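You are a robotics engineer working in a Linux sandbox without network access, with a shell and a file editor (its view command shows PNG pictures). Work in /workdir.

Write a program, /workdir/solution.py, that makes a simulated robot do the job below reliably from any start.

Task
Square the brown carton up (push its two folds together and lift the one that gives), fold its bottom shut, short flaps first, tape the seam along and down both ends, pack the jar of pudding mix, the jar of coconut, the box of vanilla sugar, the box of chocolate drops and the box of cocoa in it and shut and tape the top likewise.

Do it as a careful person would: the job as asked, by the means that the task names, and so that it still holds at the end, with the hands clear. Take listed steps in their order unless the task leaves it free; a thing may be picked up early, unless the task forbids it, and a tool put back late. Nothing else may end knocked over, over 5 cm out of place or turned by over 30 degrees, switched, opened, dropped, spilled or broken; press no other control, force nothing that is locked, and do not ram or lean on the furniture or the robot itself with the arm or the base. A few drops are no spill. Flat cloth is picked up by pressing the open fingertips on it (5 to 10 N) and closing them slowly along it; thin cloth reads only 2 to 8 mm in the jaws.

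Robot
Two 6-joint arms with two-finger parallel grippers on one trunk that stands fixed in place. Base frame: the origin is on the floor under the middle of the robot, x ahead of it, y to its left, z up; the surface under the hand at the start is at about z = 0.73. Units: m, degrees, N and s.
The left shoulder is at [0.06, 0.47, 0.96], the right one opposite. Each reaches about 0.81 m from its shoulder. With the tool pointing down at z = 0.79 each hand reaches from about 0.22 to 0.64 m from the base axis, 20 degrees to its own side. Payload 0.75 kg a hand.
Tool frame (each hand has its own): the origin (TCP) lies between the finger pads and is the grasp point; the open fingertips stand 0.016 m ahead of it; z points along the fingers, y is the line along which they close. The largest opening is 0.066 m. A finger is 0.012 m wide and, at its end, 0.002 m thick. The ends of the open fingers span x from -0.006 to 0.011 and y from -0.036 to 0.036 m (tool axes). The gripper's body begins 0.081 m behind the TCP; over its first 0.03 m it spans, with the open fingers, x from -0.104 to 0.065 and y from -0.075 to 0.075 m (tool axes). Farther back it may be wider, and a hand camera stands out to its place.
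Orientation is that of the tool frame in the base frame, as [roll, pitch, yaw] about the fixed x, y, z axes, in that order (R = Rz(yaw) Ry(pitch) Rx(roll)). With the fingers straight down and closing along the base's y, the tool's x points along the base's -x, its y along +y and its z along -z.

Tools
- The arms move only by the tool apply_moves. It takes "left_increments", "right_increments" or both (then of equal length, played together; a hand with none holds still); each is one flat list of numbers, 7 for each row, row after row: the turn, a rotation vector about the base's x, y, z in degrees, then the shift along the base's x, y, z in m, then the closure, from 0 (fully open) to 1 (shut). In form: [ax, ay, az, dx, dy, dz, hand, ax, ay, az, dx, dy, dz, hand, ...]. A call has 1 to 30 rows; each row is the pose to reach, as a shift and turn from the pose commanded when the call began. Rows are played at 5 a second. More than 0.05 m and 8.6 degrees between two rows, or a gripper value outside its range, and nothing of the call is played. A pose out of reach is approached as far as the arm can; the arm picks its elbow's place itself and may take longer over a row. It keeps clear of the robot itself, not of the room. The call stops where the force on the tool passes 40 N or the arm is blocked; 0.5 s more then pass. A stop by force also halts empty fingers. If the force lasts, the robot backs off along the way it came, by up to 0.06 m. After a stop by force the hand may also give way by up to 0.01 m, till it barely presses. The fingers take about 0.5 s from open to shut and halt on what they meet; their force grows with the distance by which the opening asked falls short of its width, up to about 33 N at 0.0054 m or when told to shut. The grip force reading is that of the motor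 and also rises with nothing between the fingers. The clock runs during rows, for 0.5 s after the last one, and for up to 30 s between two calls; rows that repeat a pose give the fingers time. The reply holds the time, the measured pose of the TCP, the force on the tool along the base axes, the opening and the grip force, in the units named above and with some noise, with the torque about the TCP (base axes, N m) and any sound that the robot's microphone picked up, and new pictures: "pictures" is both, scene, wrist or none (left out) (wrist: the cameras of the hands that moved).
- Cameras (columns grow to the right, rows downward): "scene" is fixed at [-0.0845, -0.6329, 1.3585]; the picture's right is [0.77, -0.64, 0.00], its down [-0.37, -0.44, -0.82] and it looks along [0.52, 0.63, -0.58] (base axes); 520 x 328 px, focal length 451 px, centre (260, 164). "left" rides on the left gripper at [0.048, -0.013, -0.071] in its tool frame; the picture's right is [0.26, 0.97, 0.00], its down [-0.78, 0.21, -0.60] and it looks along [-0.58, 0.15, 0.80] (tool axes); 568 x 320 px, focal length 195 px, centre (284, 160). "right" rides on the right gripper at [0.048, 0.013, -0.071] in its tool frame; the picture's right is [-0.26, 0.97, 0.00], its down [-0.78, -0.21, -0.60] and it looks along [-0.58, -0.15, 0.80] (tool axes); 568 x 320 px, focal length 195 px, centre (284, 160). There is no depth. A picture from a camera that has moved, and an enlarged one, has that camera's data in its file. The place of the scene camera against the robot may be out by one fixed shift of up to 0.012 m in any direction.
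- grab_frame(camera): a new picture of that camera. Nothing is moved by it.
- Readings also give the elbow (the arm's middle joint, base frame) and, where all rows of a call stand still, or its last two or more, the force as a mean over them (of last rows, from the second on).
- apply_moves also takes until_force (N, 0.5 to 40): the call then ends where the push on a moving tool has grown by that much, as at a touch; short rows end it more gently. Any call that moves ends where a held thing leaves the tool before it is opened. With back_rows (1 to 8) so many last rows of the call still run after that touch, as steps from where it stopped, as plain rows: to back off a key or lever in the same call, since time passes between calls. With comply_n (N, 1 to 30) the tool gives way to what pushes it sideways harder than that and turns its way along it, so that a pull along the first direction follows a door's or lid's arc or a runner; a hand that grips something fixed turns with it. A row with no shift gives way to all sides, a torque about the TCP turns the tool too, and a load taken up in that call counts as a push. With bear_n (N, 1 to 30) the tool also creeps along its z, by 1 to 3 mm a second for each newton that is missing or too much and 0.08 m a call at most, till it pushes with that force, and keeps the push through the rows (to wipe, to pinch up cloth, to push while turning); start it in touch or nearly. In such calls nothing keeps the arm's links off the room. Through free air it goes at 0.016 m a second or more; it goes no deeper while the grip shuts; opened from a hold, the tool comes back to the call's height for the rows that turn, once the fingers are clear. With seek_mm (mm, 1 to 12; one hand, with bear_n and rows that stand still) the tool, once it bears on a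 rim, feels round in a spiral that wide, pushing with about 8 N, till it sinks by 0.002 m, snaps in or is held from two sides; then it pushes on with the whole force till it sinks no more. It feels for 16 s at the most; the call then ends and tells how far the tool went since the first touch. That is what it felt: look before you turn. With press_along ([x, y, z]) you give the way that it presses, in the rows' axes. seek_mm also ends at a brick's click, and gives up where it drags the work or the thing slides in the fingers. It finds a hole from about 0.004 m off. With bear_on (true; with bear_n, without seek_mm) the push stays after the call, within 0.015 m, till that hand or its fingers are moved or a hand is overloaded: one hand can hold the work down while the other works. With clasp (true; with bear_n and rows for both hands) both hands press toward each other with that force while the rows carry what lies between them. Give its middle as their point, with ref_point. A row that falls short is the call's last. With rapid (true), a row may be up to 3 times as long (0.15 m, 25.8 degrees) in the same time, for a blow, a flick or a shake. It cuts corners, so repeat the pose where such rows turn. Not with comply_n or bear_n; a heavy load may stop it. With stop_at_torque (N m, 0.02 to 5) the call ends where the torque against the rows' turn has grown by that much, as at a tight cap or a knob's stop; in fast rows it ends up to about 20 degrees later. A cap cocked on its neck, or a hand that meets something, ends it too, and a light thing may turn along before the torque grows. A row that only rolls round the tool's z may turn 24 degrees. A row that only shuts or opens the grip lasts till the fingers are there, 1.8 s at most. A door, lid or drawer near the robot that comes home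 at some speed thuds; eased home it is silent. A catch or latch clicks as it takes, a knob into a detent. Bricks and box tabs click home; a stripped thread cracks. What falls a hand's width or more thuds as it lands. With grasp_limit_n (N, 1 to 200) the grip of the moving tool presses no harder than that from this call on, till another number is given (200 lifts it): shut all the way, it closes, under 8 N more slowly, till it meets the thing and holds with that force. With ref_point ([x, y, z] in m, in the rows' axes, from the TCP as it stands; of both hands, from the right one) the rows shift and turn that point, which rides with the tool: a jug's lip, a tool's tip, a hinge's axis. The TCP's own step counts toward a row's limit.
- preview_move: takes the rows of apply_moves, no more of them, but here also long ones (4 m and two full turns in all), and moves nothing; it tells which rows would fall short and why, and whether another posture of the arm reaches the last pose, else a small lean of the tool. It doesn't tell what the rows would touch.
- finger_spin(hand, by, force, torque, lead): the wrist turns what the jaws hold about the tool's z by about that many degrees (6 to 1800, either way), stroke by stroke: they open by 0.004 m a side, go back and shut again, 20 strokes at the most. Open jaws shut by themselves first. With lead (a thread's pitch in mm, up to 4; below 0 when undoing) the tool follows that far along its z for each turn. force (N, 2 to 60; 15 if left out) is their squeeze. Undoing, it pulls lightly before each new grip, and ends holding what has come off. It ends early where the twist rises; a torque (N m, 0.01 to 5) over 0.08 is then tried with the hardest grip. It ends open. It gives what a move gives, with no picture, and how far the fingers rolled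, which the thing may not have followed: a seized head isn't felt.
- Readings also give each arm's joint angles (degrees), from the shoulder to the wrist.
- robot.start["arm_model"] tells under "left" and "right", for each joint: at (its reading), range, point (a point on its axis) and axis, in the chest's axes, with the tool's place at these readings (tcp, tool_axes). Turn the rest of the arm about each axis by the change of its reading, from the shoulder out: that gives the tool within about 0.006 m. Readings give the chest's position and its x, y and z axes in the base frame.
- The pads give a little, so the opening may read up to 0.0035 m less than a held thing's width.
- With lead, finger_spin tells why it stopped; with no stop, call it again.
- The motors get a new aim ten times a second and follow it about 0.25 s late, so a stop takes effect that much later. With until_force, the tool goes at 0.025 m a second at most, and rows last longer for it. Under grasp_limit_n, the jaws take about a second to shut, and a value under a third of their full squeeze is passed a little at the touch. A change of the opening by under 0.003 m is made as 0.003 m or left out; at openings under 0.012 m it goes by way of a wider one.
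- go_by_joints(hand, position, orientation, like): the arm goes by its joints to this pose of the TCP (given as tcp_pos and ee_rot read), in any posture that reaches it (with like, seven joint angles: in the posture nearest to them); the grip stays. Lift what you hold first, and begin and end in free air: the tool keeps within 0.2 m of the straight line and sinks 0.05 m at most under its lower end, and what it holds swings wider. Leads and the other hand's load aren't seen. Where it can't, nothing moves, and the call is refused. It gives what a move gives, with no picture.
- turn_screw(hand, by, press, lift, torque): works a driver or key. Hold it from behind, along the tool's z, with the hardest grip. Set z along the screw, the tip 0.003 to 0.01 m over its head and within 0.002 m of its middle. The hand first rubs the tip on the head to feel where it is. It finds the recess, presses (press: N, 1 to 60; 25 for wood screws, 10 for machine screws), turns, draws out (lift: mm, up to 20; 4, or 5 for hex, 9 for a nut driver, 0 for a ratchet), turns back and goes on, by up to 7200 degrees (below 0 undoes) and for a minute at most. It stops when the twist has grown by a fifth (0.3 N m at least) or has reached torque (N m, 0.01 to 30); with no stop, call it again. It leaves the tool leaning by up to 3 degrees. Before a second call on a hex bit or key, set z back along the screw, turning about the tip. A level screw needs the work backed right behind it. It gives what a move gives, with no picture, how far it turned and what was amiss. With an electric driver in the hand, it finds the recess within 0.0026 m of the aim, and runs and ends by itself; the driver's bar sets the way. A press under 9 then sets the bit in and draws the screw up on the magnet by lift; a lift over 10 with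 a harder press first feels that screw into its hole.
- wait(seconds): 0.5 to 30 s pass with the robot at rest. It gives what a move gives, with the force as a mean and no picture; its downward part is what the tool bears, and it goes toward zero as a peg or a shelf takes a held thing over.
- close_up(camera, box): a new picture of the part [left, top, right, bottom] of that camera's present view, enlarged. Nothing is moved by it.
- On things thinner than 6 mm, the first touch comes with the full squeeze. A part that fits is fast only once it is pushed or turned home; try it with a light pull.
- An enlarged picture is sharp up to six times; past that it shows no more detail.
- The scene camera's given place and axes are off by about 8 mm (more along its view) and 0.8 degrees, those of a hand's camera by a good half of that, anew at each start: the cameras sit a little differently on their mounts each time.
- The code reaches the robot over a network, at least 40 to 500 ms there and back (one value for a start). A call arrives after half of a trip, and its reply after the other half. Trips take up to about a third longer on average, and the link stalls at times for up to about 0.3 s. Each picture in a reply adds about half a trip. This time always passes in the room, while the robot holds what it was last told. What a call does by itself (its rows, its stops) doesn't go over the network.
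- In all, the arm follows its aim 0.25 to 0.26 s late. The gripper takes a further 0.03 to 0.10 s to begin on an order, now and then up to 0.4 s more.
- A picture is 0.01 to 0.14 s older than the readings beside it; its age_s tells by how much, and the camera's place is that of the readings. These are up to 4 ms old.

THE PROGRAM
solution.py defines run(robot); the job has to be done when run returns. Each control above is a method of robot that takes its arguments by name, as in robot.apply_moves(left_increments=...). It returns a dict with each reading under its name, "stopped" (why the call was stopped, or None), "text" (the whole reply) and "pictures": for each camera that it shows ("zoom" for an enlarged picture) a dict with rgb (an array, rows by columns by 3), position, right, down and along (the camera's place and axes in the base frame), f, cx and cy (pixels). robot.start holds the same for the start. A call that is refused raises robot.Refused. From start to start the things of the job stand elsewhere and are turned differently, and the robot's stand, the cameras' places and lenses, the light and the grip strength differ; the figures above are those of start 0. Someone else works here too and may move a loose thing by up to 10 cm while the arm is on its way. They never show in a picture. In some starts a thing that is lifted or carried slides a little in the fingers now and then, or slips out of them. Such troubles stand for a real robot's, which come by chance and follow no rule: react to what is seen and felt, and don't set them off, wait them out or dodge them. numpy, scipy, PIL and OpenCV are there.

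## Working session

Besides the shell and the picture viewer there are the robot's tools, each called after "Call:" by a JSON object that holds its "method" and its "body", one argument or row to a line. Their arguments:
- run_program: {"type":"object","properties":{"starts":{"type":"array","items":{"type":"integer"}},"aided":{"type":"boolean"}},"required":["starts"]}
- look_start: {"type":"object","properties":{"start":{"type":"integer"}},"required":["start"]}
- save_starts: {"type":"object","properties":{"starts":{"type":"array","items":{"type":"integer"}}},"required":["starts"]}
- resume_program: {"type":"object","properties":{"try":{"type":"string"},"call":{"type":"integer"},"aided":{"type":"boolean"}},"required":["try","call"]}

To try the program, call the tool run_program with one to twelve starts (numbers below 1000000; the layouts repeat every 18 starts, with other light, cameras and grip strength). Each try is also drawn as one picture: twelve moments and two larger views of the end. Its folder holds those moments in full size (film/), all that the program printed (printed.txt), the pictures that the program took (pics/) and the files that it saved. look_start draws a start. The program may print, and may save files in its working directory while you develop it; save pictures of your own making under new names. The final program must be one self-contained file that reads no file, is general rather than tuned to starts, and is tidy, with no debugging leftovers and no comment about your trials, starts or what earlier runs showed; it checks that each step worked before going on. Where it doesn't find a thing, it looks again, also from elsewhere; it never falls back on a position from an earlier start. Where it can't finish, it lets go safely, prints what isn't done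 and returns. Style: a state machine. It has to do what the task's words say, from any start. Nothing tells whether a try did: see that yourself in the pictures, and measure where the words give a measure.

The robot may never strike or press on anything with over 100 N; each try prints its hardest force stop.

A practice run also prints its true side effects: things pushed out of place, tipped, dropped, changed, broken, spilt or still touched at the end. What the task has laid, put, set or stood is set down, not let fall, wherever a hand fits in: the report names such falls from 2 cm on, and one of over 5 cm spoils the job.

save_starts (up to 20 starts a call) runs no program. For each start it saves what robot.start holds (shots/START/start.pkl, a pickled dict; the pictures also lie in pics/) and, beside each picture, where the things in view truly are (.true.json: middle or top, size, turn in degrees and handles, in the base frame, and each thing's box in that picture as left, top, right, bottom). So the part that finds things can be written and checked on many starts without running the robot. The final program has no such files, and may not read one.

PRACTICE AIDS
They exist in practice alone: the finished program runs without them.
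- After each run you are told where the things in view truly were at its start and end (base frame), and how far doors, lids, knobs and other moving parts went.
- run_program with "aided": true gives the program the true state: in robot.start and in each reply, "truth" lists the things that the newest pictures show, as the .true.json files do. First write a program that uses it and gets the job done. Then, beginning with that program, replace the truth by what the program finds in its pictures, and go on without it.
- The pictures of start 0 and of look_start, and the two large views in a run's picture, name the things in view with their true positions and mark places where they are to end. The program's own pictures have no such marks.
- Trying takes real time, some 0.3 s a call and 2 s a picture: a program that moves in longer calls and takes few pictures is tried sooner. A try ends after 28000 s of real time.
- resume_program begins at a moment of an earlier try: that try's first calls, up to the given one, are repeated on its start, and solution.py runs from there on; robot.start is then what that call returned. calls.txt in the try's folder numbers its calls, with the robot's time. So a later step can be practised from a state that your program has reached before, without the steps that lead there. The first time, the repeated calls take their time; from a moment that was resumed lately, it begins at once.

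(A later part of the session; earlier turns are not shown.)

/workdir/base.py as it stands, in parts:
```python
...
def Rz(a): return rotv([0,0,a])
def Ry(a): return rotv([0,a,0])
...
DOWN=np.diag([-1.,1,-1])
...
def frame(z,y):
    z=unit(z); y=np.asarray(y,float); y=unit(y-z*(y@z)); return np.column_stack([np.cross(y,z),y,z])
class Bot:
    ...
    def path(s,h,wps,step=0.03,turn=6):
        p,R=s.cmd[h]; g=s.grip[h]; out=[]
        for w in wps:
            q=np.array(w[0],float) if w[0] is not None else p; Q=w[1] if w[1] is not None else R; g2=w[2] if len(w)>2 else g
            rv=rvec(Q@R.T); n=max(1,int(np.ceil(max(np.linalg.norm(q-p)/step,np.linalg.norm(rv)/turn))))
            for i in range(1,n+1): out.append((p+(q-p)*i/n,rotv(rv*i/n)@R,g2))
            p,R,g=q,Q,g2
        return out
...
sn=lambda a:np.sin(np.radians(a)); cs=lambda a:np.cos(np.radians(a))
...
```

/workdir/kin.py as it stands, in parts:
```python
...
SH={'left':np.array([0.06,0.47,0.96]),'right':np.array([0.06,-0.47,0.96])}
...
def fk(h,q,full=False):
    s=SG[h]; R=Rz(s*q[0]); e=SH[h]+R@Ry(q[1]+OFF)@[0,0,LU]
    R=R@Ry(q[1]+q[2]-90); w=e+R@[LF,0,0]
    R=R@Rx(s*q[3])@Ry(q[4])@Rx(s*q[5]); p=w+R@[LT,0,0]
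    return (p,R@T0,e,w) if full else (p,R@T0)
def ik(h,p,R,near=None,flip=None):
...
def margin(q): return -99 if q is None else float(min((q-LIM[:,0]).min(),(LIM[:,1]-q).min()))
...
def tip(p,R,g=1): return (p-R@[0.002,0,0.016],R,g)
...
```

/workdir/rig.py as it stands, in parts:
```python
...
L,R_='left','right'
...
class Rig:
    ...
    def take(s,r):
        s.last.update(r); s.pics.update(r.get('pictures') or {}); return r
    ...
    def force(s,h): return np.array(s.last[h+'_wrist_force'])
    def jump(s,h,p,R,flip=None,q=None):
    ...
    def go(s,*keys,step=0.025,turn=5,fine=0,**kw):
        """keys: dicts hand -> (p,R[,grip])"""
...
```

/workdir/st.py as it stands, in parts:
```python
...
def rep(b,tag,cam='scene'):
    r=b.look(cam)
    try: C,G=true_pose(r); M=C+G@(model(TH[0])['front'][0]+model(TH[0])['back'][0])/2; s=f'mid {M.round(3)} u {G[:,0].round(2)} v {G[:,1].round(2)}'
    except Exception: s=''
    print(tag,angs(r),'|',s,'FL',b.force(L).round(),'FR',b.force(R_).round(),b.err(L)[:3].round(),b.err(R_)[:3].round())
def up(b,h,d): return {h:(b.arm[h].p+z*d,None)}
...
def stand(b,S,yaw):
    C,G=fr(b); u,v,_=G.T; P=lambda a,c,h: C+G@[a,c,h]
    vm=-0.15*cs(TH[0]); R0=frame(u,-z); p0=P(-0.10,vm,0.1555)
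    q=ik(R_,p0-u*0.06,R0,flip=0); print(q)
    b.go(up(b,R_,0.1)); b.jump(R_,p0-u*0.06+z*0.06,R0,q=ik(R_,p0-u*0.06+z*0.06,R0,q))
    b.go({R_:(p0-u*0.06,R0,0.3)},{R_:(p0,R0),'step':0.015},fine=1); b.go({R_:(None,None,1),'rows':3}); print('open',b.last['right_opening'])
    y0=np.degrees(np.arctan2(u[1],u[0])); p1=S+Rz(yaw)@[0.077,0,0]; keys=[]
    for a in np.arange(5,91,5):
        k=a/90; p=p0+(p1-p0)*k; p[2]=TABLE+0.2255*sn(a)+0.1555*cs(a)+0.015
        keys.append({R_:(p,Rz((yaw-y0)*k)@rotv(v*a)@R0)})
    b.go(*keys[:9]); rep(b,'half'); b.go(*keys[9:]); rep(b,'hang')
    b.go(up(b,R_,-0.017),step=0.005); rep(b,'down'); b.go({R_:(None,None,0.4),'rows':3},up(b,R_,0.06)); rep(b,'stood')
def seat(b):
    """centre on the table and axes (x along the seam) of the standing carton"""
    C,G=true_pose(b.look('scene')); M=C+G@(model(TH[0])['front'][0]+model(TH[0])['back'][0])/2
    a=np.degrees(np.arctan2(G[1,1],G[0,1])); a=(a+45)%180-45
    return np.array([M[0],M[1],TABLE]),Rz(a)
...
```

Call:
{"method": "resume_program", "body": {
  "try": "runs/043_start15",
  "call": 79,
  "aided": true
}}

```text
start 15: the program ran to its end; ended at 285 s after 41 calls; force stops 1, the hardest at 45 N; side effects: none; picture: runs/044_start15/film.png
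truly, at the start (base frame, m): jar of pudding mix middle [0.342, 0.039, 0.763], turned -177.0 degrees; brown carton inside top [0.366, -0.17, 0.808], turned -85.0 degrees; jar of coconut middle [0.458, 0.146, 0.763], turned 45.0 degrees; box of vanilla sugar middle [0.339, 0.197, 0.748], turned 158.0 degrees; box of chocolate drops middle [0.631, 0.171, 0.749], turned 46.0 degrees; box of cocoa middle [0.504, 0.269, 0.761], turned -164.0 degrees; brown carton left wall middle [0.407, -0.131, 0.738], turned to 2.0 degrees (shut 90.0, open 0.0); brown carton left bottom flap middle [0.322, -0.139, 0.738], turned to 0.0 degrees (shut 90.0, open 0.0); brown carton front bottom flap middle [0.322, -0.174, 0.732], turned to 0.0 degrees (shut 90.0, open 0.0); brown carton left top flap middle [0.491, -0.123, 0.738], turned to 0.0 degrees (shut 90.0, open 0.0); brown carton front top flap middle [0.499, -0.158, 0.732], turned to 0.0 degrees (shut 90.0, open 0.0); brown carton back wall middle [0.423, -0.315, 0.741], turned to 178.0 degrees (shut 90.0, open 0.0); brown carton back bottom flap middle [0.335, -0.323, 0.741], turned to 0.0 degrees (shut 90.0, open 0.0); brown carton back top flap middle [0.512, -0.307, 0.741], turned to 0.0 degrees (shut 90.0, open 0.0); carton leaflet middle [0.797, -0.151, 0.863], turned -103.0 degrees
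truly, at the end (base frame, m): brown carton middle [0.318, -0.273, 0.856], turned -80.0 degrees; jar of pudding mix middle [0.342, 0.056, 0.763], turned -175.0 degrees; brown carton inside top [0.394, -0.26, 0.901], turned -80.0 degrees; jar of coconut middle [0.46, 0.172, 0.763], turned 51.0 degrees; box of vanilla sugar middle [0.339, 0.197, 0.748], turned 158.0 degrees; box of chocolate drops middle [0.631, 0.171, 0.749], turned 46.0 degrees; box of cocoa middle [0.504, 0.269, 0.761], turned -164.0 degrees; brown carton back bottom flap middle [0.471, -0.246, 0.945], turned to -1.4 degrees (shut 90.0, open 0.0); brown carton left bottom flap middle [0.375, -0.15, 0.941], turned to 1.3 degrees (shut 90.0, open 0.0); brown carton right bottom flap middle [0.409, -0.349, 0.935], turned to 33.1 degrees (shut 90.0, open 0.0); brown carton back wall middle [0.47, -0.246, 0.856], turned to 89.4 degrees (shut 90.0, open 0.0); brown carton front bottom flap middle [0.317, -0.274, 0.945], turned to -1.4 degrees (shut 90.0, open 0.0); brown carton left wall middle [0.375, -0.149, 0.856], turned to 90.6 degrees (shut 90.0, open 0.0); brown carton right wall middle [0.413, -0.37, 0.856], turned to 90.6 degrees (shut 90.0, open 0.0); brown carton back top flap middle [0.469, -0.246, 0.768], turned to 1.4 degrees (shut 90.0, open 0.0); brown carton left top flap middle [0.375, -0.149, 0.772], turned to -0.0 degrees (shut 90.0, open 0.0)
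truly, parts that move: brown carton left wall turns from 90 (shut) to 0 (open) degrees: 2 at the start, 2 to 135 on the way, 90.6 at the end; brown carton left bottom flap turns from 90 (shut) to 0 (open) degrees: 0 at the start, -0.6 to 5.8 on the way, 1.3 at the end; brown carton front bottom flap turns from 90 (shut) to 0 (open) degrees: 0 at the start, -1.5 to 0 on the way, -1.4 at the end; brown carton left top flap turns from 90 (shut) to 0 (open) degrees: 0 at the start, 0 to 0 on the way, -0 at the end; brown carton front top flap turns from 90 (shut) to 0 (open) degrees: 0 at the start, 0 to 0 on the way, 0 at the end; brown carton back wall turns from 90 (shut) to 0 (open) degrees: 178 at the start, 45 to 178 on the way, 89.4 at the end; brown carton back bottom flap turns from 90 (shut) to 0 (open) degrees: 0 at the start, -2.3 to 1.2 on the way, -1.4 at the end; brown carton back top flap turns from 90 (shut) to 0 (open) degrees: 0 at the start, 0 to 2.9 on the way, 1.4 at the end
-10.  -4.] [  2.  -2. -11.] [-2. -2. -1.]
hang bB=-1.7 lB=1.3 rB=1.0 w=90.2 | mid [ 0.421 -0.188  0.865] u [ 0.03  0.01 -1.  ] v [-0.17  0.99  0.01] FL [ 4. -5. -0.] FR [-19. -11.  -6.] [  1.  -2. -11.] [-1. -1. -3.]
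down bB=0.3 bT=0.6 lB=1.3 rB=1.0 w=89.9 | mid [ 0.421 -0.188  0.857] u [-0.01 -0.   -1.  ] v [-0.17  0.99 -0.  ] FL [ 4. -4. -0.] FR [14. 10. 18.] [  1.  -2. -11.] [ 1. -0.  3.]
stood bB=0.3 bT=0.6 lB=1.3 rB=1.0 w=89.8 | mid [ 0.419 -0.189  0.856] u [-0. -0. -1.] v [-0.17  0.99 -0.  ] FL [ 4. -4. -1.] FR [-20. -14.  -8.] [  1.  -2. -10.] [ 1. -0. -1.]
STOP stopped in row 3 (right hand): the force on the tool passed its limit at 45 N (the readings are from after the stop); the commanded pose is now the me
FAR right [ 0.0071 -0.0067  0.0311]
45 bB=1.2 lB=4.2 rB=1.0 w=106.4 | mid [ 0.394 -0.217  0.856] u [ 0.  0. -1.] v [0.21 0.98 0.  ] FL [-17.  24.  -0.] FR [  1. -12.  27.] [ 2.  2. 20.] [ 7. -7. 31.]
-10 bB=0.8 bT=1.1 lB=1.3 rB=1.0 w=92.5 | mid [ 0.379 -0.23   0.874] u [-0.04  0.15 -0.99] v [0.03 0.99 0.15] FL [ 15. -18.   1.] FR [-11.   1.  13.] [ 4. -2. 14.] [ 2.  2. 24.]
90 bT=1.5 fB=-0.4 lB=5.8 rB=20.1 w=97.9 | mid [ 0.402 -0.243  0.856] u [-0.  0. -1.] v [-0.02  1.    0.  ] FL [-18.  29.  -4.] FR [ 3. -2. 13.] [ 4.  0. 22.] [ 1.  1. 14.]
20 fB=-0.5 lB=1.4 rB=7.0 w=97.5 | mid [ 0.402 -0.242  0.856] u [-0.  0. -1.] v [-0.02  1.    0.  ] FL [ 17. -21.   1.] FR [-2.  1. -6.] [ 3. -3. 12.] [ 0. -1.  6.]
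90 bT=1.3 fB=-0.8 lB=4.8 rB=23.3 w=97.7 | mid [ 0.403 -0.243  0.856] u [ 0.  0. -1.] v [-0.01  1.    0.  ] FL [-18.  28.  -3.] FR [ 3. -2. 13.] [ 4.  1. 21.] [ 1.  0. 12.]
20 fB=-0.8 lB=1.5 rB=10.7 w=97.8 | mid [ 0.403 -0.242  0.857] u [-0. -0. -1.] v [-0.02  1.   -0.  ] FL [ 16. -22.   1.] FR [ 4.  3. -6.] [ 3. -3. 12.] [1. 0. 5.]
135 bT=2.9 fB=-1.5 lB=1.3 rB=55.1 w=92.9 | mid [ 0.397 -0.264  0.867] u [-0.02  0.11 -0.99] v [-0.13  0.99  0.11] FL [  9. -12.   2.] FR [ 6.  4. 17.] [ 3. -2. 18.] [ 1.  6. 17.]
30 bB=-1.1 bT=1.6 fB=-1.5 lB=1.3 rB=27.2 w=92.2 | mid [ 0.395 -0.252  0.856] u [ 0.  0. -1.] v [-0.13  0.99  0.  ] FL [ 17. -24.   2.] FR [ 3.  1. -7.] [ 4. -1. 10.] [-0. -0.  6.]
135 bB=-2.3 bT=2.3 fB=-1.5 lB=1.3 rB=58.9 w=93.6 | mid [ 0.4   -0.268  0.868] u [-0.02  0.11 -0.99] v [-0.12  0.99  0.11] FL [ 10. -13.   1.] FR [ 0.  2. 13.] [-0. -2. 16.] [ 0.  4. 15.]
30 bB=-1.4 bT=1.4 fB=-1.4 lB=1.3 rB=33.1 w=90.6 | mid [ 0.394 -0.259  0.856] u [ 0.  0. -1.] v [-0.17  0.99  0.  ] FL [ 18. -24.   1.] FR [ 1.  2. -8.] [ 3. -4. 10.] [-0.  1.  6.]
```

View /workdir/runs/044_start15/film.png

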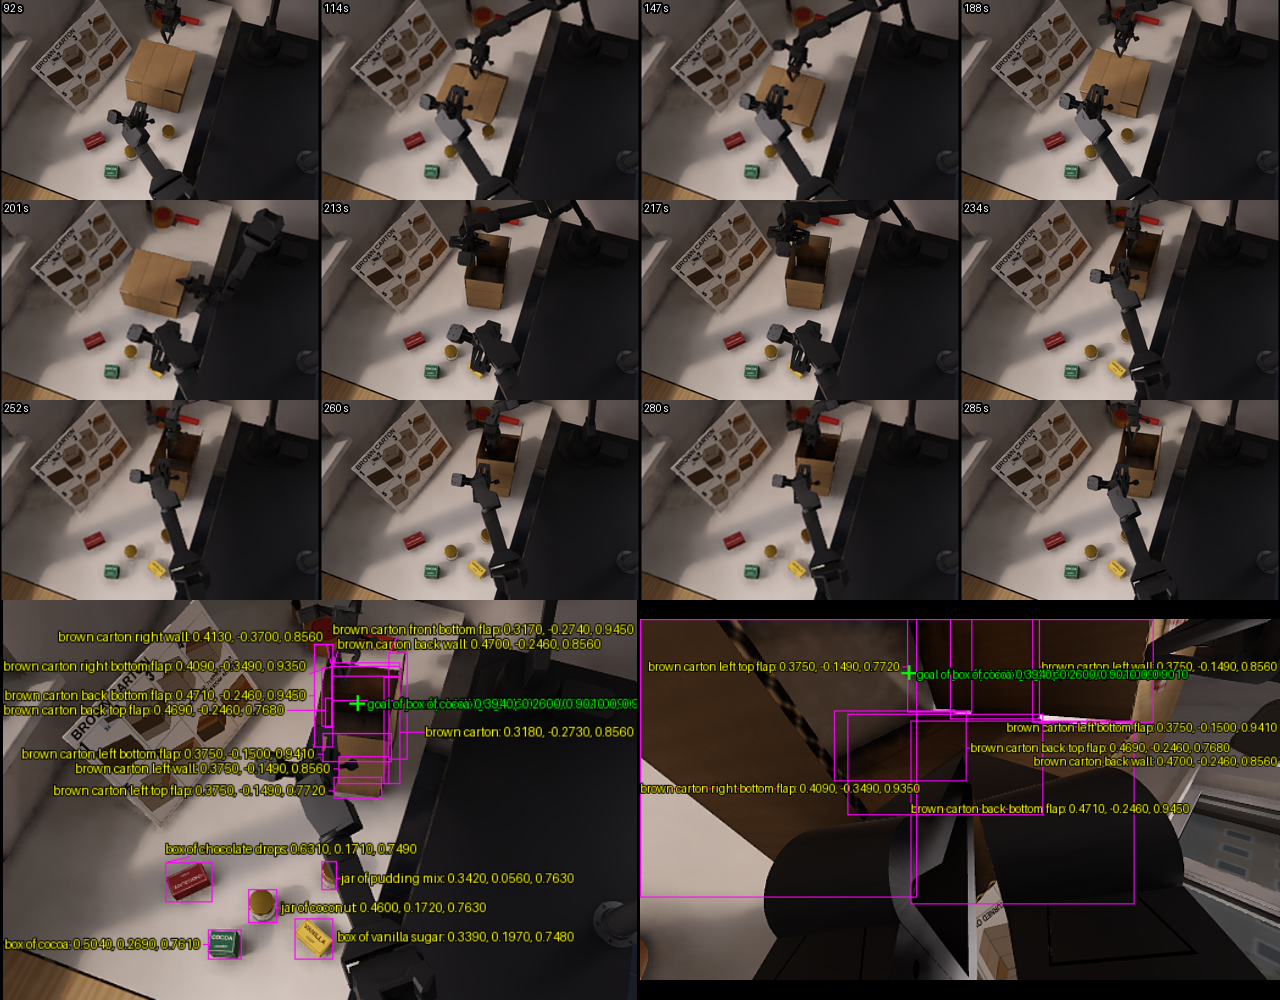

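```bash
cd /workdir; tail -45 runs/044_start15/calls.txt | cut -c1-150; ls runs/044_start15/film runs/044_start15/pics | head -60
```

```text
76 182.1 s wait
77 182.5 s grab_frame
78 187.1 s apply_moves
79 187.5 s grab_frame
80 189.6 s go_by_joints
81 190.0 s grab_frame
82 192.0 s apply_moves
83 195.3 s go_by_joints
84 197.7 s apply_moves
85 198.8 s apply_moves
86 200.6 s apply_moves
87 205.3 s apply_moves
88 205.7 s grab_frame
89 210.5 s apply_moves
90 210.9 s grab_frame
91 212.9 s apply_moves
92 213.4 s grab_frame
93 216.3 s apply_moves
94 216.8 s grab_frame
95 217.4 s grab_frame
96 219.6 s go_by_joints
97 221.8 s go_by_joints
98 223.6 s apply_moves
99 226.6 s apply_moves
100 227.0 s grab_frame
101 229.6 s apply_moves
102 230.0 s grab_frame
103 233.8 s apply_moves
104 234.2 s grab_frame
105 237.3 s apply_moves
106 237.7 s grab_frame
107 240.8 s apply_moves
108 251.7 s wait
109 252.2 s grab_frame
110 255.1 s apply_moves
111 255.6 s grab_frame
112 259.7 s apply_moves
113 260.2 s grab_frame
114 264.2 s apply_moves
115 264.7 s grab_frame
116 268.6 s apply_moves
117 279.6 s wait
118 280.0 s grab_frame
119 284.0 s apply_moves
120 284.4 s grab_frame
runs/044_start15/film:
00_92s.png
01_114s.png
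02_147s.png
03_188s.png
04_201s.png
05_213s.png
06_217s.png
07_234s.png
08_252s.png
09_260s.png
10_280s.png
11_285s.png

runs/044_start15/pics:
104_scene.json
104_scene.png
106_scene.json
106_scene.png
114_scene.json
114_scene.png
116_scene.json
116_scene.png
118_scene.json
118_scene.png
120_scene.json
120_scene.png
121_scene.json
121_scene.png
126_scene.json
126_scene.png
128_scene.json
128_scene.png
130_scene.json
130_scene.png
132_scene.json
132_scene.png
136_scene.json
136_scene.png
138_scene.json
138_scene.png
140_scene.json
140_scene.png
142_scene.json
142_scene.png
146_scene.json
146_scene.png
148_scene.json
148_scene.png
```

```bash
cd /workdir; cat > solution.py <<'E'
import sys; sys.path.insert(0,'/workdir')
from st import *
def run(robot):
    b=Rig(robot)
    S,G=seat(b); t=G[:,0]; side={L:1,R_:-1}; H=0.1725; print(S,t)
    def pose(h,f,r=0.052):
        e=side[h]*t; d=-e*sn(f)+z*cs(f); n=e*cs(f)+z*sn(f)
        el=np.interp(f,[0,90,135],[45,55,62])
        return tip(S+e*0.11+z*H+d*r+n*0.005,frame(-e*cs(el)-z*sn(el),e*side[h]))
    for h in side:
        p,R,g=pose(h,-25); b.jump(h,p+z*0.06,R); rep(b,h); print(b.arm[h].q,b.last[h+'_opening'])
    b.go({h:(None,None,1) for h in side}); rep(b,'shut')
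    b.go({h:pose(h,-25) for h in side},step=0.01,pictures='both'); rep(b,'there')
    for f in (0,10,20,30,45,60):
        b.go({h:pose(h,f) for h in side},step=0.005); rep(b,f)
E
```

```text
(no output)
```

Call:
{"method": "resume_program", "body": {
  "try": "runs/044_start15",
  "call": 95,
  "aided": true
}}

```text
start 15: the program ran to its end; ended at 244 s after 21 calls; force stops 1, the hardest at 42 N; side effects: carton left bottom is still touched; picture: runs/045_start15/film.png
truly, at the start (base frame, m): jar of pudding mix middle [0.342, 0.039, 0.763], turned -177.0 degrees; brown carton inside top [0.366, -0.17, 0.808], turned -85.0 degrees; jar of coconut middle [0.458, 0.146, 0.763], turned 45.0 degrees; box of vanilla sugar middle [0.339, 0.197, 0.748], turned 158.0 degrees; box of chocolate drops middle [0.631, 0.171, 0.749], turned 46.0 degrees; box of cocoa middle [0.504, 0.269, 0.761], turned -164.0 degrees; brown carton left wall middle [0.407, -0.131, 0.738], turned to 2.0 degrees (shut 90.0, open 0.0); brown carton left bottom flap middle [0.322, -0.139, 0.738], turned to 0.0 degrees (shut 90.0, open 0.0); brown carton front bottom flap middle [0.322, -0.174, 0.732], turned to 0.0 degrees (shut 90.0, open 0.0); brown carton left top flap middle [0.491, -0.123, 0.738], turned to 0.0 degrees (shut 90.0, open 0.0); brown carton front top flap middle [0.499, -0.158, 0.732], turned to 0.0 degrees (shut 90.0, open 0.0); brown carton back wall middle [0.423, -0.315, 0.741], turned to 178.0 degrees (shut 90.0, open 0.0); brown carton back bottom flap middle [0.335, -0.323, 0.741], turned to 0.0 degrees (shut 90.0, open 0.0); brown carton back top flap middle [0.512, -0.307, 0.741], turned to 0.0 degrees (shut 90.0, open 0.0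); carton leaflet middle [0.797, -0.151, 0.863], turned -103.0 degrees
truly, at the end (base frame, m): brown carton middle [0.35, -0.258, 0.856], turned -103.0 degrees; jar of pudding mix middle [0.342, 0.056, 0.763], turned -175.0 degrees; brown carton inside top [0.426, -0.275, 0.899], turned -103.0 degrees; jar of coconut middle [0.46, 0.172, 0.763], turned 51.0 degrees; box of vanilla sugar middle [0.339, 0.197, 0.748], turned 158.0 degrees; box of chocolate drops middle [0.631, 0.171, 0.749], turned 46.0 degrees; box of cocoa middle [0.504, 0.269, 0.761], turned -164.0 degrees; brown carton left bottom flap middle [0.445, -0.114, 0.938], turned to -16.9 degrees (shut 90.0, open 0.0); brown carton back bottom flap middle [0.477, -0.204, 0.935], turned to 34.0 degrees (shut 90.0, open 0.0); brown carton right bottom flap middle [0.401, -0.342, 0.939], turned to 1.0 degrees (shut 90.0, open 0.0); brown carton front bottom flap middle [0.353, -0.259, 0.945], turned to 0.0 degrees (shut 90.0, open 0.0); brown carton left wall middle [0.446, -0.124, 0.854], turned to 122.4 degrees (shut 90.0, open 0.0); brown carton right wall middle [0.399, -0.342, 0.854], turned to 122.4 degrees (shut 90.0, open 0.0); brown carton back wall middle [0.495, -0.208, 0.852], turned to 57.6 degrees (shut 90.0, open 0.0); brown carton left top flap middle [0.442, -0.119, 0.77], turned to -7.5 degrees (shut 90.0, open 0.0); brown carton right top flap middle [0.396, -0.342, 0.77], turned to 0.1 degrees (shut 90.0, open 0.0)
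truly, parts that move: brown carton left wall turns from 90 (shut) to 0 (open) degrees: 2 at the start, 2 to 122.4 on the way, 122.4 at the end; brown carton left bottom flap turns from 90 (shut) to 0 (open) degrees: 0 at the start, -16.9 to 1.6 on the way, -16.9 at the end; brown carton front bottom flap turns from 90 (shut) to 0 (open) degrees: 0 at the start, 0 to 0 on the way, 0 at the end; brown carton left top flap turns from 90 (shut) to 0 (open) degrees: 0 at the start, -7.5 to 0 on the way, -7.5 at the end; brown carton front top flap turns from 90 (shut) to 0 (open) degrees: 0 at the start, 0 to 0 on the way, 0 at the end; brown carton back wall turns from 90 (shut) to 0 (open) degrees: 178 at the start, 57.6 to 178 on the way, 57.6 at the end; brown carton back bottom flap turns from 90 (shut) to 0 (open) degrees: 0 at the start, -1.7 to 34 on the way, 34 at the end; brown carton back top flap turns from 90 (shut) to 0 (open) degrees: 0 at the start, 0 to 0.6 on the way, 0.6 at the end
[ 0.4193 -0.1886  0.73  ] [-0.168   0.9858  0.    ]
left bB=0.3 bT=0.6 lB=1.3 rB=1.0 w=89.8 | mid [ 0.419 -0.188  0.856] u [-0.  0. -1.] v [-0.17  0.99  0.  ] FL [-11.  15.  -4.] FR [-16. -11.  -7.] [ -1.   4. -11.] [0. 0. 0.]
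[49.8 27.5 71.2 29.5 46.5 45.7] 0.0661
right bB=0.8 bT=0.6 lB=1.3 rB=1.0 w=86.7 | mid [ 0.383 -0.233  0.856] u [-0.  0. -1.] v [0.22 0.98 0.  ] FL [-10.  12.  -2.] FR [16.  0.  0.] [ -1.   3. -10.] [  2.  -0. -16.]
[ -0.3  14.4  93.4  43.8  86.1 -18.6] 0.0395
shut bB=0.8 lB=1.3 rB=1.0 w=86.8 | mid [ 0.382 -0.233  0.856] u [-0. -0. -1.] v [ 0.23  0.97 -0.  ] FL [-2.  3. -8.] FR [11. -0. -1.] [ 1. -1. -4.] [ 0. -1. -3.]
STOP stopped in row 7 (right hand): the force on the tool passed its limit at 42 N (the readings are from after the stop); the commanded pose is now the me
there bB=-0.3 bT=0.6 lB=1.3 rB=1.0 w=86.8 | mid [ 0.385 -0.233  0.858] u [-0.02  0.01 -1.  ] v [ 0.22  0.97 -0.  ] FL [-7.  8. -6.] FR [-3.  0. -2.] [0. 0. 0.] [0. 0. 0.]
FAR right [ 0.0056 -0.0039  0.0277]
0 bB=2.9 lB=1.3 rB=1.0 w=89.4 | mid [ 0.385 -0.221  0.856] u [-0. -0. -1.] v [ 0.22  0.98 -0.  ] FL [-13.  16.  -4.] FR [  7. -10.  31.] [ 1. -1. 20.] [ 6. -4. 28.]
FAR right [ 0.0022 -0.0012  0.0266]
10 bB=5.5 lB=1.3 rB=1.0 w=89.8 | mid [ 0.391 -0.218  0.856] u [-0.  0. -1.] v [ 0.22  0.98 -0.  ] FL [-14.  17.  -4.] FR [ 6. -6. 17.] [ 0. -2. 20.] [ 2. -1. 27.]
FAR right [ 0.0027 -0.001   0.0278]
20 bB=7.9 lB=1.3 rB=1.0 w=90.9 | mid [ 0.393 -0.211  0.856] u [-0. -0. -1.] v [ 0.22  0.98 -0.  ] FL [-15.  18.  -5.] FR [ 8. -6. 18.] [-0. -1. 20.] [ 3. -1. 28.]
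FAR right [ 0.0038 -0.0033  0.0304]
30 bB=9.3 lB=1.5 rB=1.0 w=95.2 | mid [ 0.393 -0.211  0.856] u [ 0. -0. -1.] v [ 0.22  0.98 -0.  ] FL [-14.  24.   0.] FR [ 8. -8. 22.] [ 3.  2. 20.] [ 4. -3. 30.]
FAR right [ 0.0063 -0.004   0.0355]
45 bB=14.1 lB=-2.8 lT=-0.3 rB=1.0 w=111.4 | mid [ 0.4   -0.222  0.856] u [-0.  0. -1.] v [0.22 0.98 0.  ] FL [-17.  25.  -4.] FR [  6. -12.  31.] [ 4.  2. 19.] [ 6. -4. 36.]
FAR right [ 0.0068 -0.006   0.0331]
60 bB=33.9 lB=-16.8 lT=-7.5 rB=1.0 w=122.3 | mid [ 0.422 -0.233  0.854] u [-0.03  0.01 -1.  ] v [ 0.22  0.98 -0.  ] FL [-17.  28.  -5.] FR [ -3. -11.  26.] [ 6.  4. 16.] [ 7. -6. 33.]
```

```bash
cd /workdir; cat > solution.py <<'E'
import sys; sys.path.insert(0,'/workdir')
from st import *
def run(robot):
    b=Rig(robot)
    def P(tag): print(tag,b.pose(L)[0],b.pose(R_)[0],b.force(L),b.force(R_))
    def raw(l,r,**kw):
        x=b.take(robot.apply_moves(left_increments=[v for d in l for v in (0,0,0,*d,1)],right_increments=[v for d in r for v in (0,0,0,*d,1)],pictures='none',**kw)); 
        if x['stopped']: print(x['stopped'])
    b.jump(L,[0.45,0.1,0.95],DOWN); b.jump(R_,[0.45,-0.42,0.80],DOWN); P('start')
    o=(0,0,0)
    raw([o]*2,[o]*2); P('zero')
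    raw([(0,0,-0.01*i) for i in range(1,13)],[(0,0,-0.01*i) for i in range(1,13)]); P('stop')
    raw([o]*3,[o]*3); P('zero')
    raw([(0,0,0.03)]*3,[(0,0,0.03)]*3); P('up30')
    raw([(0,0,0.03)]*3,[(0,0,0.03)]*3); P('up60')
    raw([(0,0,-0.03)]*3,[(0,0,-0.03)]*3); P('up30')
    raw([(0,0,-0.01*i) for i in range(1,8)],[(0,0,-0.01*i) for i in range(1,8)],until_force=8); P('stop2')
    raw([o]*3,[o]*3); P('zero')
    raw([(0,0,0.03)]*3,[(0,0,0.03)]*3); P('up30')
    raw([(0,0,0.03)]*3,[(0,0,0.03)]*3); P('up60')
    raw([(0,0,-0.03)]*3,[(0,0,-0.03)]*3); P('up30')
    b.jump(L,[0.45,0.1,0.95],DOWN); b.jump(R_,[0.45,-0.42,0.80],DOWN); P('start')
    raw([(0,0,0.03)]*3,[(0,0,0.03)]*3); P('up30')
    raw([(0,0,-0.03)]*3,[(0,0,-0.03)]*3); P('0')
E
```

```text
(no output)
```

Call:
{"method": "run_program", "body": {
  "starts": [2]
}}

```text
start 2: the program ran to its end; ended at 23 s after 17 calls; force stops 1, the hardest at 58 N; side effects: none; picture: runs/046_start2/film.png
truly, at the start (base frame, m): jar of pudding mix middle [0.364, 0.154, 0.763], turned 10.0 degrees; brown carton inside top [0.43, -0.065, 0.808], turned -90.0 degrees; jar of coconut middle [0.508, 0.354, 0.763], turned 98.0 degrees; box of vanilla sugar middle [0.673, 0.207, 0.748], turned -110.0 degrees; box of chocolate drops middle [0.559, 0.189, 0.749], turned 48.0 degrees; box of cocoa middle [0.37, 0.32, 0.761], turned -13.0 degrees; brown carton front bottom flap middle [0.386, -0.065, 0.732], turned to 0.0 degrees (shut 90.0, open 0.0); brown carton left bottom flap middle [0.39, -0.03, 0.738], turned to 0.0 degrees (shut 90.0, open 0.0); brown carton back bottom flap middle [0.386, -0.215, 0.741], turned to 0.0 degrees (shut 90.0, open 0.0); brown carton left wall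 middle [0.475, -0.03, 0.738], turned to 2.0 degrees (shut 90.0, open 0.0); brown carton back wall middle [0.475, -0.215, 0.741], turned to 178.0 degrees (shut 90.0, open 0.0); brown carton left top flap middle [0.56, -0.03, 0.738], turned to 0.0 degrees (shut 90.0, open 0.0); brown carton front top flap middle [0.564, -0.065, 0.732], turned to 0.0 degrees (shut 90.0, open 0.0); brown carton back top flap middle [0.564, -0.215, 0.741], turned to 0.0 degrees (shut 90.0, open 0.0)
truly, at the end (base frame, m): jar of pudding mix middle [0.364, 0.154, 0.763], turned 10.0 degrees; brown carton inside top [0.43, -0.065, 0.808], turned -90.0 degrees; jar of coconut middle [0.508, 0.354, 0.763], turned 98.0 degrees; box of vanilla sugar middle [0.673, 0.207, 0.748], turned -110.0 degrees; box of chocolate drops middle [0.559, 0.189, 0.749], turned 48.0 degrees; box of cocoa middle [0.37, 0.32, 0.761], turned -13.0 degrees; red tape gun middle [0.504, -0.481, 0.759], turned 10.0 degrees; brown carton right wall middle [0.475, -0.25, 0.734], turned to 2.0 degrees (shut 90.0, open 0.0); brown carton right top flap middle [0.56, -0.25, 0.734], turned to -0.0 degrees (shut 90.0, open 0.0); brown carton back wall middle [0.475, -0.215, 0.741], turned to 178.0 degrees (shut 90.0, open 0.0); brown carton back bottom flap middle [0.386, -0.215, 0.741], turned to 0.0 degrees (shut 90.0, open 0.0); brown carton back top flap middle [0.564, -0.215, 0.741], turned to 0.0 degrees (shut 90.0, open 0.0); brown carton left wall middle [0.475, -0.03, 0.738], turned to 2.0 degrees (shut 90.0, open 0.0); brown carton left bottom flap middle [0.39, -0.03, 0.738], turned to 0.0 degrees (shut 90.0, open 0.0); brown carton left top flap middle [0.56, -0.03, 0.738], turned to 0.0 degrees (shut 90.0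, open 0.0); brown carton front bottom flap middle [0.386, -0.065, 0.732], turned to 0.0 degrees (shut 90.0, open 0.0)
truly, parts that move: brown carton front bottom flap turns from 90 (shut) to 0 (open) degrees: 0 at the start, 0 to 0 on the way, 0 at the end; brown carton left bottom flap turns from 90 (shut) to 0 (open) degrees: 0 at the start, 0 to 0 on the way, 0 at the end; brown carton back bottom flap turns from 90 (shut) to 0 (open) degrees: 0 at the start, 0 to 0 on the way, 0 at the end; brown carton left wall turns from 90 (shut) to 0 (open) degrees: 2 at the start, 2 to 2 on the way, 2 at the end; brown carton back wall turns from 90 (shut) to 0 (open) degrees: 178 at the start, 178 to 178 on the way, 178 at the end; brown carton left top flap turns from 90 (shut) to 0 (open) degrees: 0 at the start, 0 to 0 on the way, 0 at the end; brown carton front top flap turns from 90 (shut) to 0 (open) degrees: 0 at the start, 0 to 0 on the way, 0 at the end; brown carton back top flap turns from 90 (shut) to 0 (open) degrees: 0 at the start, 0 to 0 on the way, 0 at the end
start [0.448  0.1005 0.9426] [ 0.4504 -0.4191  0.8007] [-14.9  13.8  -4.1] [2.9 0.8 5.9]
zero [0.4481 0.1006 0.9425] [ 0.4493 -0.4196  0.799 ] [-4.7  3.6  0.8] [-2.2 -0.3  4.5]
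stopped in row 9 (right hand): the force on the tool passed its limit at 58 N (the readings are from after the stop); the commanded pose is now the measured one
stop [0.4468 0.1025 0.8743] [ 0.4489 -0.4202  0.7458] [-5.5  5.8 -5.4] [-8.7 -0.9 23.9]
zero [0.4471 0.1026 0.8749] [ 0.4486 -0.4202  0.7462] [-4.5  5.  -4.7] [-2.6 -0.3  2.1]
up30 [0.448  0.1014 0.8964] [ 0.4447 -0.4207  0.7647] [-1.1  1.4 -6.4] [ 6.5  2.  -8.8]
up60 [0.4492 0.1003 0.926 ] [ 0.4425 -0.4223  0.7951] [-0.6  0.9 -6.9] [-0.4 -0.2 -9.2]
up30 [0.4492 0.1004 0.9041] [ 0.4513 -0.4197  0.7825] [ 13.1 -13.1   2.2] [ 0.7 -0.5  4.9]
stopped in row 5 (right hand): the force on the tool changed by as much as was asked; the commanded pose now lies on the row's line, as far along as the tool got
stop2 [0.4471 0.1024 0.8779] [ 0.4507 -0.4186  0.7461] [-8.6  9.  -4. ] [-5.1 -0.4  0.5]
zero [0.4473 0.1022 0.8782] [ 0.4505 -0.4187  0.7462] [-8.1  8.5 -2.9] [ 1.2  0.5 -1.4]
up30 [0.4452 0.1044 0.894 ] [ 0.4455 -0.4199  0.7658] [-0.8  0.5 -7.4] [ 4.2  1.3 -8.9]
up60 [0.4481 0.101  0.9255] [ 0.4438 -0.4202  0.7934] [-1.2  1.2 -7.4] [ 0.5 -0.7 -9.4]
up30 [0.449  0.1005 0.9054] [ 0.4523 -0.4189  0.7809] [ 11.8 -11.3   1.5] [-3.  -0.2  5.3]
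start [0.4478 0.1012 0.9307] [ 0.4453 -0.4199  0.7841] [-6.7  6.3 -5.7] [13.   2.  -9.3]
up30 [0.4491 0.1005 0.9639] [ 0.441  -0.4213  0.8138] [-11.2   9.3  -6.9] [-2.2  1.  -8.8]
0 [0.4503 0.0998 0.9388] [ 0.4509 -0.4201  0.8017] [ 8.1 -8.4  3.9] [2.5 0.7 5.6]
```

```bash
cd /workdir
cat > solution.py <<'E'
import sys,time; sys.path.insert(0,'/workdir')
from st import *
def run(robot):
    b=Rig(robot)
    S,G=seat(b); t=G[:,0]; side={L:1,R_:-1}; H=0.1725; print(S,t)
    def pose(h,f,r=0.055):
        e=side[h]*t; d=-e*sn(f)+z*cs(f); n=e*cs(f)+z*sn(f)
        el=np.interp(f,[0,90,135],[45,55,62])
        return tip(S+e*0.11+z*H+d*r+n*0.004,frame(-e*cs(el)-z*sn(el),e*side[h]))
    b.go({R_:(b.arm[R_].p+[-0.08,-0.15,0.07],None,1)})
    for h in side:
        p,R,g=pose(h,-25); b.jump(h,p+z*0.10+side[h]*t*0.06,R); rep(b,h)
    b.go({h:pose(h,-25) for h in side},step=0.02,fine=1); rep(b,'there'); a=-25
    for e,hold in [(10,0),(30,0),(60,0),(90,0),(10,0),(135,0),(10,0),(135,10),(10,0)]:
        b.go(*[{h:pose(h,f) for h in side} for f in np.linspace(a,e,int(abs(e-a)/8)+2)[1:]]); a=e
        if hold: b.r.wait(seconds=hold)
        rep(b,e)
E
```

```text
(no output)
```

Call:
{"method": "resume_program", "body": {
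  "try": "runs/044_start15",
  "call": 95,
  "aided": true
}}

```text
start 15: the program ran to its end; ended at 274 s after 28 calls; force stops 0; side effects: none; picture: runs/047_start15/film.png
truly, at the start (base frame, m): jar of pudding mix middle [0.342, 0.039, 0.763], turned -177.0 degrees; brown carton inside top [0.366, -0.17, 0.808], turned -85.0 degrees; jar of coconut middle [0.458, 0.146, 0.763], turned 45.0 degrees; box of vanilla sugar middle [0.339, 0.197, 0.748], turned 158.0 degrees; box of chocolate drops middle [0.631, 0.171, 0.749], turned 46.0 degrees; box of cocoa middle [0.504, 0.269, 0.761], turned -164.0 degrees; brown carton left wall middle [0.407, -0.131, 0.738], turned to 2.0 degrees (shut 90.0, open 0.0); brown carton left bottom flap middle [0.322, -0.139, 0.738], turned to 0.0 degrees (shut 90.0, open 0.0); brown carton front bottom flap middle [0.322, -0.174, 0.732], turned to 0.0 degrees (shut 90.0, open 0.0); brown carton left top flap middle [0.491, -0.123, 0.738], turned to 0.0 degrees (shut 90.0, open 0.0); brown carton front top flap middle [0.499, -0.158, 0.732], turned to 0.0 degrees (shut 90.0, open 0.0); brown carton back wall middle [0.423, -0.315, 0.741], turned to 178.0 degrees (shut 90.0, open 0.0); brown carton back bottom flap middle [0.335, -0.323, 0.741], turned to 0.0 degrees (shut 90.0, open 0.0); brown carton back top flap middle [0.512, -0.307, 0.741], turned to 0.0 degrees (shut 90.0, open 0.0); carton leaflet middle [0.797, -0.151, 0.863], turned -103.0 degrees
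truly, at the end (base frame, m): brown carton middle [0.341, -0.196, 0.856], turned -79.0 degrees; jar of pudding mix middle [0.342, 0.056, 0.763], turned -175.0 degrees; brown carton inside top [0.417, -0.182, 0.901], turned -79.0 degrees; jar of coconut middle [0.46, 0.172, 0.763], turned 51.0 degrees; box of vanilla sugar middle [0.339, 0.197, 0.748], turned 158.0 degrees; box of chocolate drops middle [0.631, 0.171, 0.749], turned 46.0 degrees; box of cocoa middle [0.504, 0.269, 0.761], turned -164.0 degrees; brown carton left bottom flap middle [0.402, -0.112, 0.912], turned to 76.2 degrees (shut 90.0, open 0.0); brown carton right bottom flap middle [0.433, -0.258, 0.912], turned to 77.0 degrees (shut 90.0, open 0.0); brown carton left wall middle [0.397, -0.075, 0.856], turned to 87.5 degrees (shut 90.0, open 0.0); brown carton right wall middle [0.438, -0.295, 0.856], turned to 87.5 degrees (shut 90.0, open 0.0); brown carton back bottom flap middle [0.493, -0.174, 0.945], turned to 0.3 degrees (shut 90.0, open 0.0); brown carton front bottom flap middle [0.341, -0.196, 0.945], turned to 0.0 degrees (shut 90.0, open 0.0); brown carton back wall middle [0.493, -0.174, 0.856], turned to 92.5 degrees (shut 90.0, open 0.0); brown carton left top flap middle [0.397, -0.075, 0.772], turned to -0.0 degrees (shut 90.0, open 0.0); brown carton right top flap middle [0.438, -0.295, 0.772], turned to 0.0 degrees (shut 90.0, open 0.0)
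truly, parts that move: brown carton left wall turns from 90 (shut) to 0 (open) degrees: 2 at the start, 2 to 89.8 on the way, 87.5 at the end; brown carton left bottom flap turns from 90 (shut) to 0 (open) degrees: 0 at the start, 0 to 126.9 on the way, 76.2 at the end; brown carton front bottom flap turns from 90 (shut) to 0 (open) degrees: 0 at the start, 0 to 0 on the way, 0 at the end; brown carton left top flap turns from 90 (shut) to 0 (open) degrees: 0 at the start, 0 to 0 on the way, -0 at the end; brown carton front top flap turns from 90 (shut) to 0 (open) degrees: 0 at the start, 0 to 0.3 on the way, 0.3 at the end; brown carton back wall turns from 90 (shut) to 0 (open) degrees: 178 at the start, 90.2 to 178 on the way, 92.5 at the end; brown carton back bottom flap turns from 90 (shut) to 0 (open) degrees: 0 at the start, 0 to 0.3 on the way, 0.3 at the end; brown carton back top flap turns from 90 (shut) to 0 (open) degrees: 0 at the start, 0 to 0.6 on the way, 0.6 at the end
[ 0.4193 -0.1886  0.73  ] [-0.168   0.9858  0.    ]
left bB=0.3 lB=1.3 rB=1.0 w=89.8 | mid [ 0.419 -0.189  0.856] u [-0. -0. -1.] v [-0.17  0.99  0.  ] FL [-12.  11.  -4.] FR [11.  5.  3.] [-4.  2. -9.] [ 1. -5.  3.]
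right bB=0.3 lB=1.3 rB=1.0 w=89.8 | mid [ 0.419 -0.189  0.856] u [-0. -0. -1.] v [-0.17  0.99  0.  ] FL [-9. 10. -2.] FR [-2.  1.  2.] [-3.  1. -8.] [ 0.  0. -3.]
there bB=0.3 lB=1.3 rB=1.0 w=89.8 | mid [ 0.419 -0.189  0.856] u [-0. -0. -1.] v [-0.17  0.99  0.  ] FL [-11.  12.  -0.] FR [-0. -2.  6.] [-1. -1.  0.] [-1.  0. -1.]
10 bB=0.3 lB=6.9 rB=5.5 w=89.4 | mid [ 0.419 -0.187  0.856] u [-0.  0. -1.] v [-0.17  0.99  0.  ] FL [-14.  20.   1.] FR [15. -3.  1.] [ 0.  3. -2.] [ 0. -3. -3.]
30 bB=0.3 lB=24.2 rB=21.9 w=89.3 | mid [ 0.419 -0.188  0.857] u [-0. -0. -1.] v [-0.17  0.99  0.  ] FL [-14.  23.  -2.] FR [16. -4.  0.] [ 4.  5. -0.] [ 2. -8. -1.]
60 bB=0.3 lB=52.4 rB=55.2 w=89.3 | mid [ 0.419 -0.188  0.857] u [-0.  0. -1.] v [-0.17  0.99  0.  ] FL [-16.  26.  -1.] FR [ 1. -5.  6.] [4. 4. 2.] [ 1. -5.  1.]
90 bB=0.3 lB=80.3 rB=87.3 w=88.7 | mid [ 0.418 -0.187  0.856] u [-0.  0. -1.] v [-0.17  0.98  0.  ] FL [-15.  26.  -1.] FR [ 3. -4.  8.] [4. 2. 5.] [ 2. -3.  1.]
10 bB=0.3 lB=41.8 rB=45.4 w=88.2 | mid [ 0.417 -0.187  0.857] u [-0. -0. -1.] v [-0.18  0.98 -0.  ] FL [ 16. -21.   0.] FR [-12.   0.   0.] [ 2.  1. -9.] [ 1. -1.  0.]
135 bB=0.3 lB=126.9 rB=128.2 w=87.7 | mid [ 0.417 -0.186  0.856] u [ 0.  0. -1.] v [-0.18  0.98  0.  ] FL [ 20. -30.   4.] FR [ 2.  1. 14.] [-1. -2.  3.] [1. 4. 5.]
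10 bB=0.3 lB=68.5 rB=69.4 w=87.8 | mid [ 0.417 -0.186  0.856] u [-0.  0. -1.] v [-0.18  0.98  0.  ] FL [ 15. -20.  -0.] FR [-13.  -0.  -1.] [  1.  -1. -10.] [-0. -2. -1.]
135 bB=0.3 lB=126.7 rB=128.0 w=87.4 | mid [ 0.417 -0.186  0.856] u [ 0.  0. -1.] v [-0.18  0.98  0.  ] FL [ 13. -20.  -0.] FR [ 4.  3. 16.] [-0. -2.  2.] [0. 3. 5.]
10 bB=0.3 lB=76.2 rB=77.0 w=87.5 | mid [ 0.417 -0.185  0.856] u [ 0. -0. -1.] v [-0.18  0.98 -0.  ] FL [ 15. -19.   1.] FR [-9. -0. -1.] [  1.   1. -10.] [ 0. -2. -0.]
```

```bash
cd /workdir
cat > col.py <<'E'
from kin import *
Z=np.array([0,0,1.])
def _hand(op):
    s=[]
    for zz in np.arange(0.012,-0.08,-0.008):
        w=0.002+(0.016-zz)*0.28
        for sg in (-1,1): s.append([0.002,sg*(op/2+w/2),zz,max(w/2,0.006+0.06*(0.016-zz))])
    for y in np.linspace(-0.058,0.058,7):
        for x in (-0.01,0.01): s.append([x,y,-0.096,0.019])
    for x,zz in ((-0.05,-0.115),(-0.068,-0.105),(-0.087,-0.105),(-0.08,-0.125)):
        for y in (-0.008,0.008): s.append([x,y,zz,0.02])
    for y in (-0.013,0.013): s+=[[0.05,y,-0.078,0.017],[0.04,y,-0.098,0.02]]
    for zz in (-0.13,-0.16,-0.2): s.append([0,0,zz,0.04])
    return np.array(s)
def hand(p,R,op=0.):
    s=_hand(op); return np.c_[p+s[:,:3]@R.T,s[:,3]]
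def arm(h,q,op=0.):
    p,R,e,w=fk(h,q,True); t=np.linspace(0,1,8)[:,None]
    return np.vstack([hand(p,R,op),np.c_[w+(e-w)*t,np.full(8,0.038)],np.c_[SH[h]+(e-SH[h])*t,np.full(8,0.04)]])
def gap(a,b): return (np.linalg.norm(a[:,None,:3]-b[None,:,:3],axis=2)-a[:,None,3]-b[None,:,3]).min()
def boxgap(a,c,G,half):
    d=np.abs((a[:,:3]-c)@G)-half
    return (np.linalg.norm(np.maximum(d,0),axis=1)+np.minimum(d.max(1),0)-a[:,3]).min()
GP=np.array([-0.047,-0.0176,-0.005]); GR=Ry(-38)@DOWN; ROL=np.array([0.141,-0.050,0])
def gunspheres():
    s=[[x,-0.0176,0,0.016] for x in np.linspace(-0.14,-0.03,8)]
    for zz in (-0.014,0.014):
        s+=[[0.033+0.038*cs(a),0.01+0.038*sn(a),zz,0.016] for a in range(0,360,30)]
        s+=[[0.141,-0.05,zz,0.0125],[0.12,-0.037,zz,0.013],[0.1,-0.025,zz,0.014],[0.13,-0.025,zz,0.008]]
    return np.array(s)
GS=gunspheres()
def gunpose(roller,T,pitch):
    x=-T*cs(pitch)-Z*sn(pitch); y=-T*sn(pitch)+Z*cs(pitch); G=np.column_stack([x,y,np.cross(x,y)])
    return roller+G@(GP-ROL),G@GR
def gun(p,R):
    G=R@GR.T; return np.c_[p+(GS[:,:3]-GP)@G.T,GS[:,3]]
def tool(az,el,roll):
    """pointing along azimuth az, el below the horizontal; roll 0: camera on top (as DOWN tilted forward)"""
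    return Rz(az)@Ry(el-90)@DOWN@Rz(roll)
E
cat > t1.py <<'E'
from col import *
import itertools
S=np.array([0.417,-0.185,0.73]); al=101; t=np.array([cs(al),sn(al),0]); n=np.array([sn(al),-cs(al),0]); H=0.176
print(tool(0,45,0))
def cands(h,sg,azs,els):
    out=[]
    for az,el,ro in itertools.product(azs,els,range(-180,180,30)):
        R=tool(az,el,ro); e=sg*n; q=None; m=99; A=[]; cl=9
        for f in (-15,15,45,90):
            P=S+e*0.077+Z*H+(-e*sn(f)+Z*cs(f))*0.055+(e*cs(f)+Z*sn(f))*0.004
            p=tip(P,R)[0]; q=ik(h,p,R,q); m=min(m,margin(q))
            if m<8: break
            A.append(arm(h,q)); d=-e*sn(f)+Z*cs(f); G=np.column_stack([t,d,np.cross(t,d)])
            if f>0: cl=min(cl,boxgap(A[-1][12:],S+e*0.077+Z*H+d*0.0375,G,[0.11,0.0375,0.002]))
        if m>=8 and cl>0.005: out.append((az,el,ro,m,A[-1],q))
    return out
Lc=cands('left',-1,range(-90,20,15),(40,50,60)); Rc=cands('right',1,range(30,220,20),(50,60,70,80))
print(len(Lc),len(Rc)); res=[]
for a in Lc:
    for b in Rc: res.append((gap(a[4],b[4]),a,b))
res=[r for r in res if r[0]>0.012]
res.sort(key=lambda r:-(min(r[1][3],30)+min(r[2][3],30)-0.2*abs(r[1][0])-0.1*abs(r[2][0]-190)))
for g,a,b in res[:15]: print(round(g,3),a[:4],b[:4],a[5].round(),b[5].round())
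E
python t1.py
```

```text
[[-0.7071  0.      0.7071]
 [ 0.      1.      0.    ]
 [-0.7071  0.     -0.7071]]
21 271
0.031 (-60, 40, 150, 16.54154932591605) (110, 50, -180, 32.66476805760776) [  64.   53.   45.   -6.   32. -142.] [20. 26. 90. 43. 70. 73.]
0.031 (-60, 40, 150, 16.54154932591605) (110, 50, -150, 32.916335867016734) [  64.   53.   45.   -6.   32. -142.] [ 20.  26.  90.  43.  70. 103.]
0.031 (-60, 40, 150, 16.54154932591605) (110, 50, -120, 30.810133233738924) [  64.   53.   45.   -6.   32. -142.] [ 20.  25.  90.  43.  70. 133.]
0.031 (-60, 40, 150, 16.54154932591605) (110, 50, -30, 32.999295307150355) [  64.   53.   45.   -6.   32. -142.] [  21.   25.   90.   43.   70. -137.]
0.031 (-60, 40, 150, 16.54154932591605) (110, 50, 0, 32.75908318031563) [  64.   53.   45.   -6.   32. -142.] [  21.   26.   90.   43.   70. -106.]
0.031 (-60, 40, 150, 16.54154932591605) (110, 50, 30, 32.50501125900094) [  64.   53.   45.   -6.   32. -142.] [ 21.  26.  89.  43.  71. -76.]
0.031 (-60, 40, 150, 16.54154932591605) (110, 50, 60, 32.30606417559242) [  64.   53.   45.   -6.   32. -142.] [ 21.  26.  89.  43.  71. -46.]
0.032 (-60, 40, 150, 16.54154932591605) (110, 50, 90, 32.21647203718342) [  64.   53.   45.   -6.   32. -142.] [ 20.  26.  89.  43.  71. -17.]
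0.032 (-60, 40, 150, 16.54154932591605) (110, 50, 120, 32.26022131089714) [  64.   53.   45.   -6.   32. -142.] [20. 26. 89. 43. 71. 13.]
0.031 (-60, 40, 150, 16.54154932591605) (110, 50, 150, 32.42463713509657) [  64.   53.   45.   -6.   32. -142.] [20. 26. 90. 43. 71. 43.]
0.027 (-60, 40, 150, 16.54154932591605) (110, 60, -180, 33.136043995560954) [  64.   53.   45.   -6.   32. -142.] [24. 24. 88. 32. 69. 82.]
0.031 (-60, 40, 150, 16.54154932591605) (110, 60, -150, 33.39599449775162) [  64.   53.   45.   -6.   32. -142.] [ 24.  24.  88.  32.  69. 112.]
0.025 (-60, 40, 150, 16.54154932591605) (110, 60, -30, 33.3922603132776) [  64.   53.   45.   -6.   32. -142.] [  25.   24.   88.   32.   69. -128.]
0.031 (-60, 40, 150, 16.54154932591605) (110, 60, 0, 33.12994858104021) [  64.   53.   45.   -6.   32. -142.] [ 25.  24.  88.  32.  69. -97.]
0.031 (-60, 40, 150, 16.54154932591605) (110, 60, 30, 32.8668968461294) [  64.   53.   45.   -6.   32. -142.] [ 25.  24.  87.  32.  69. -67.]
```

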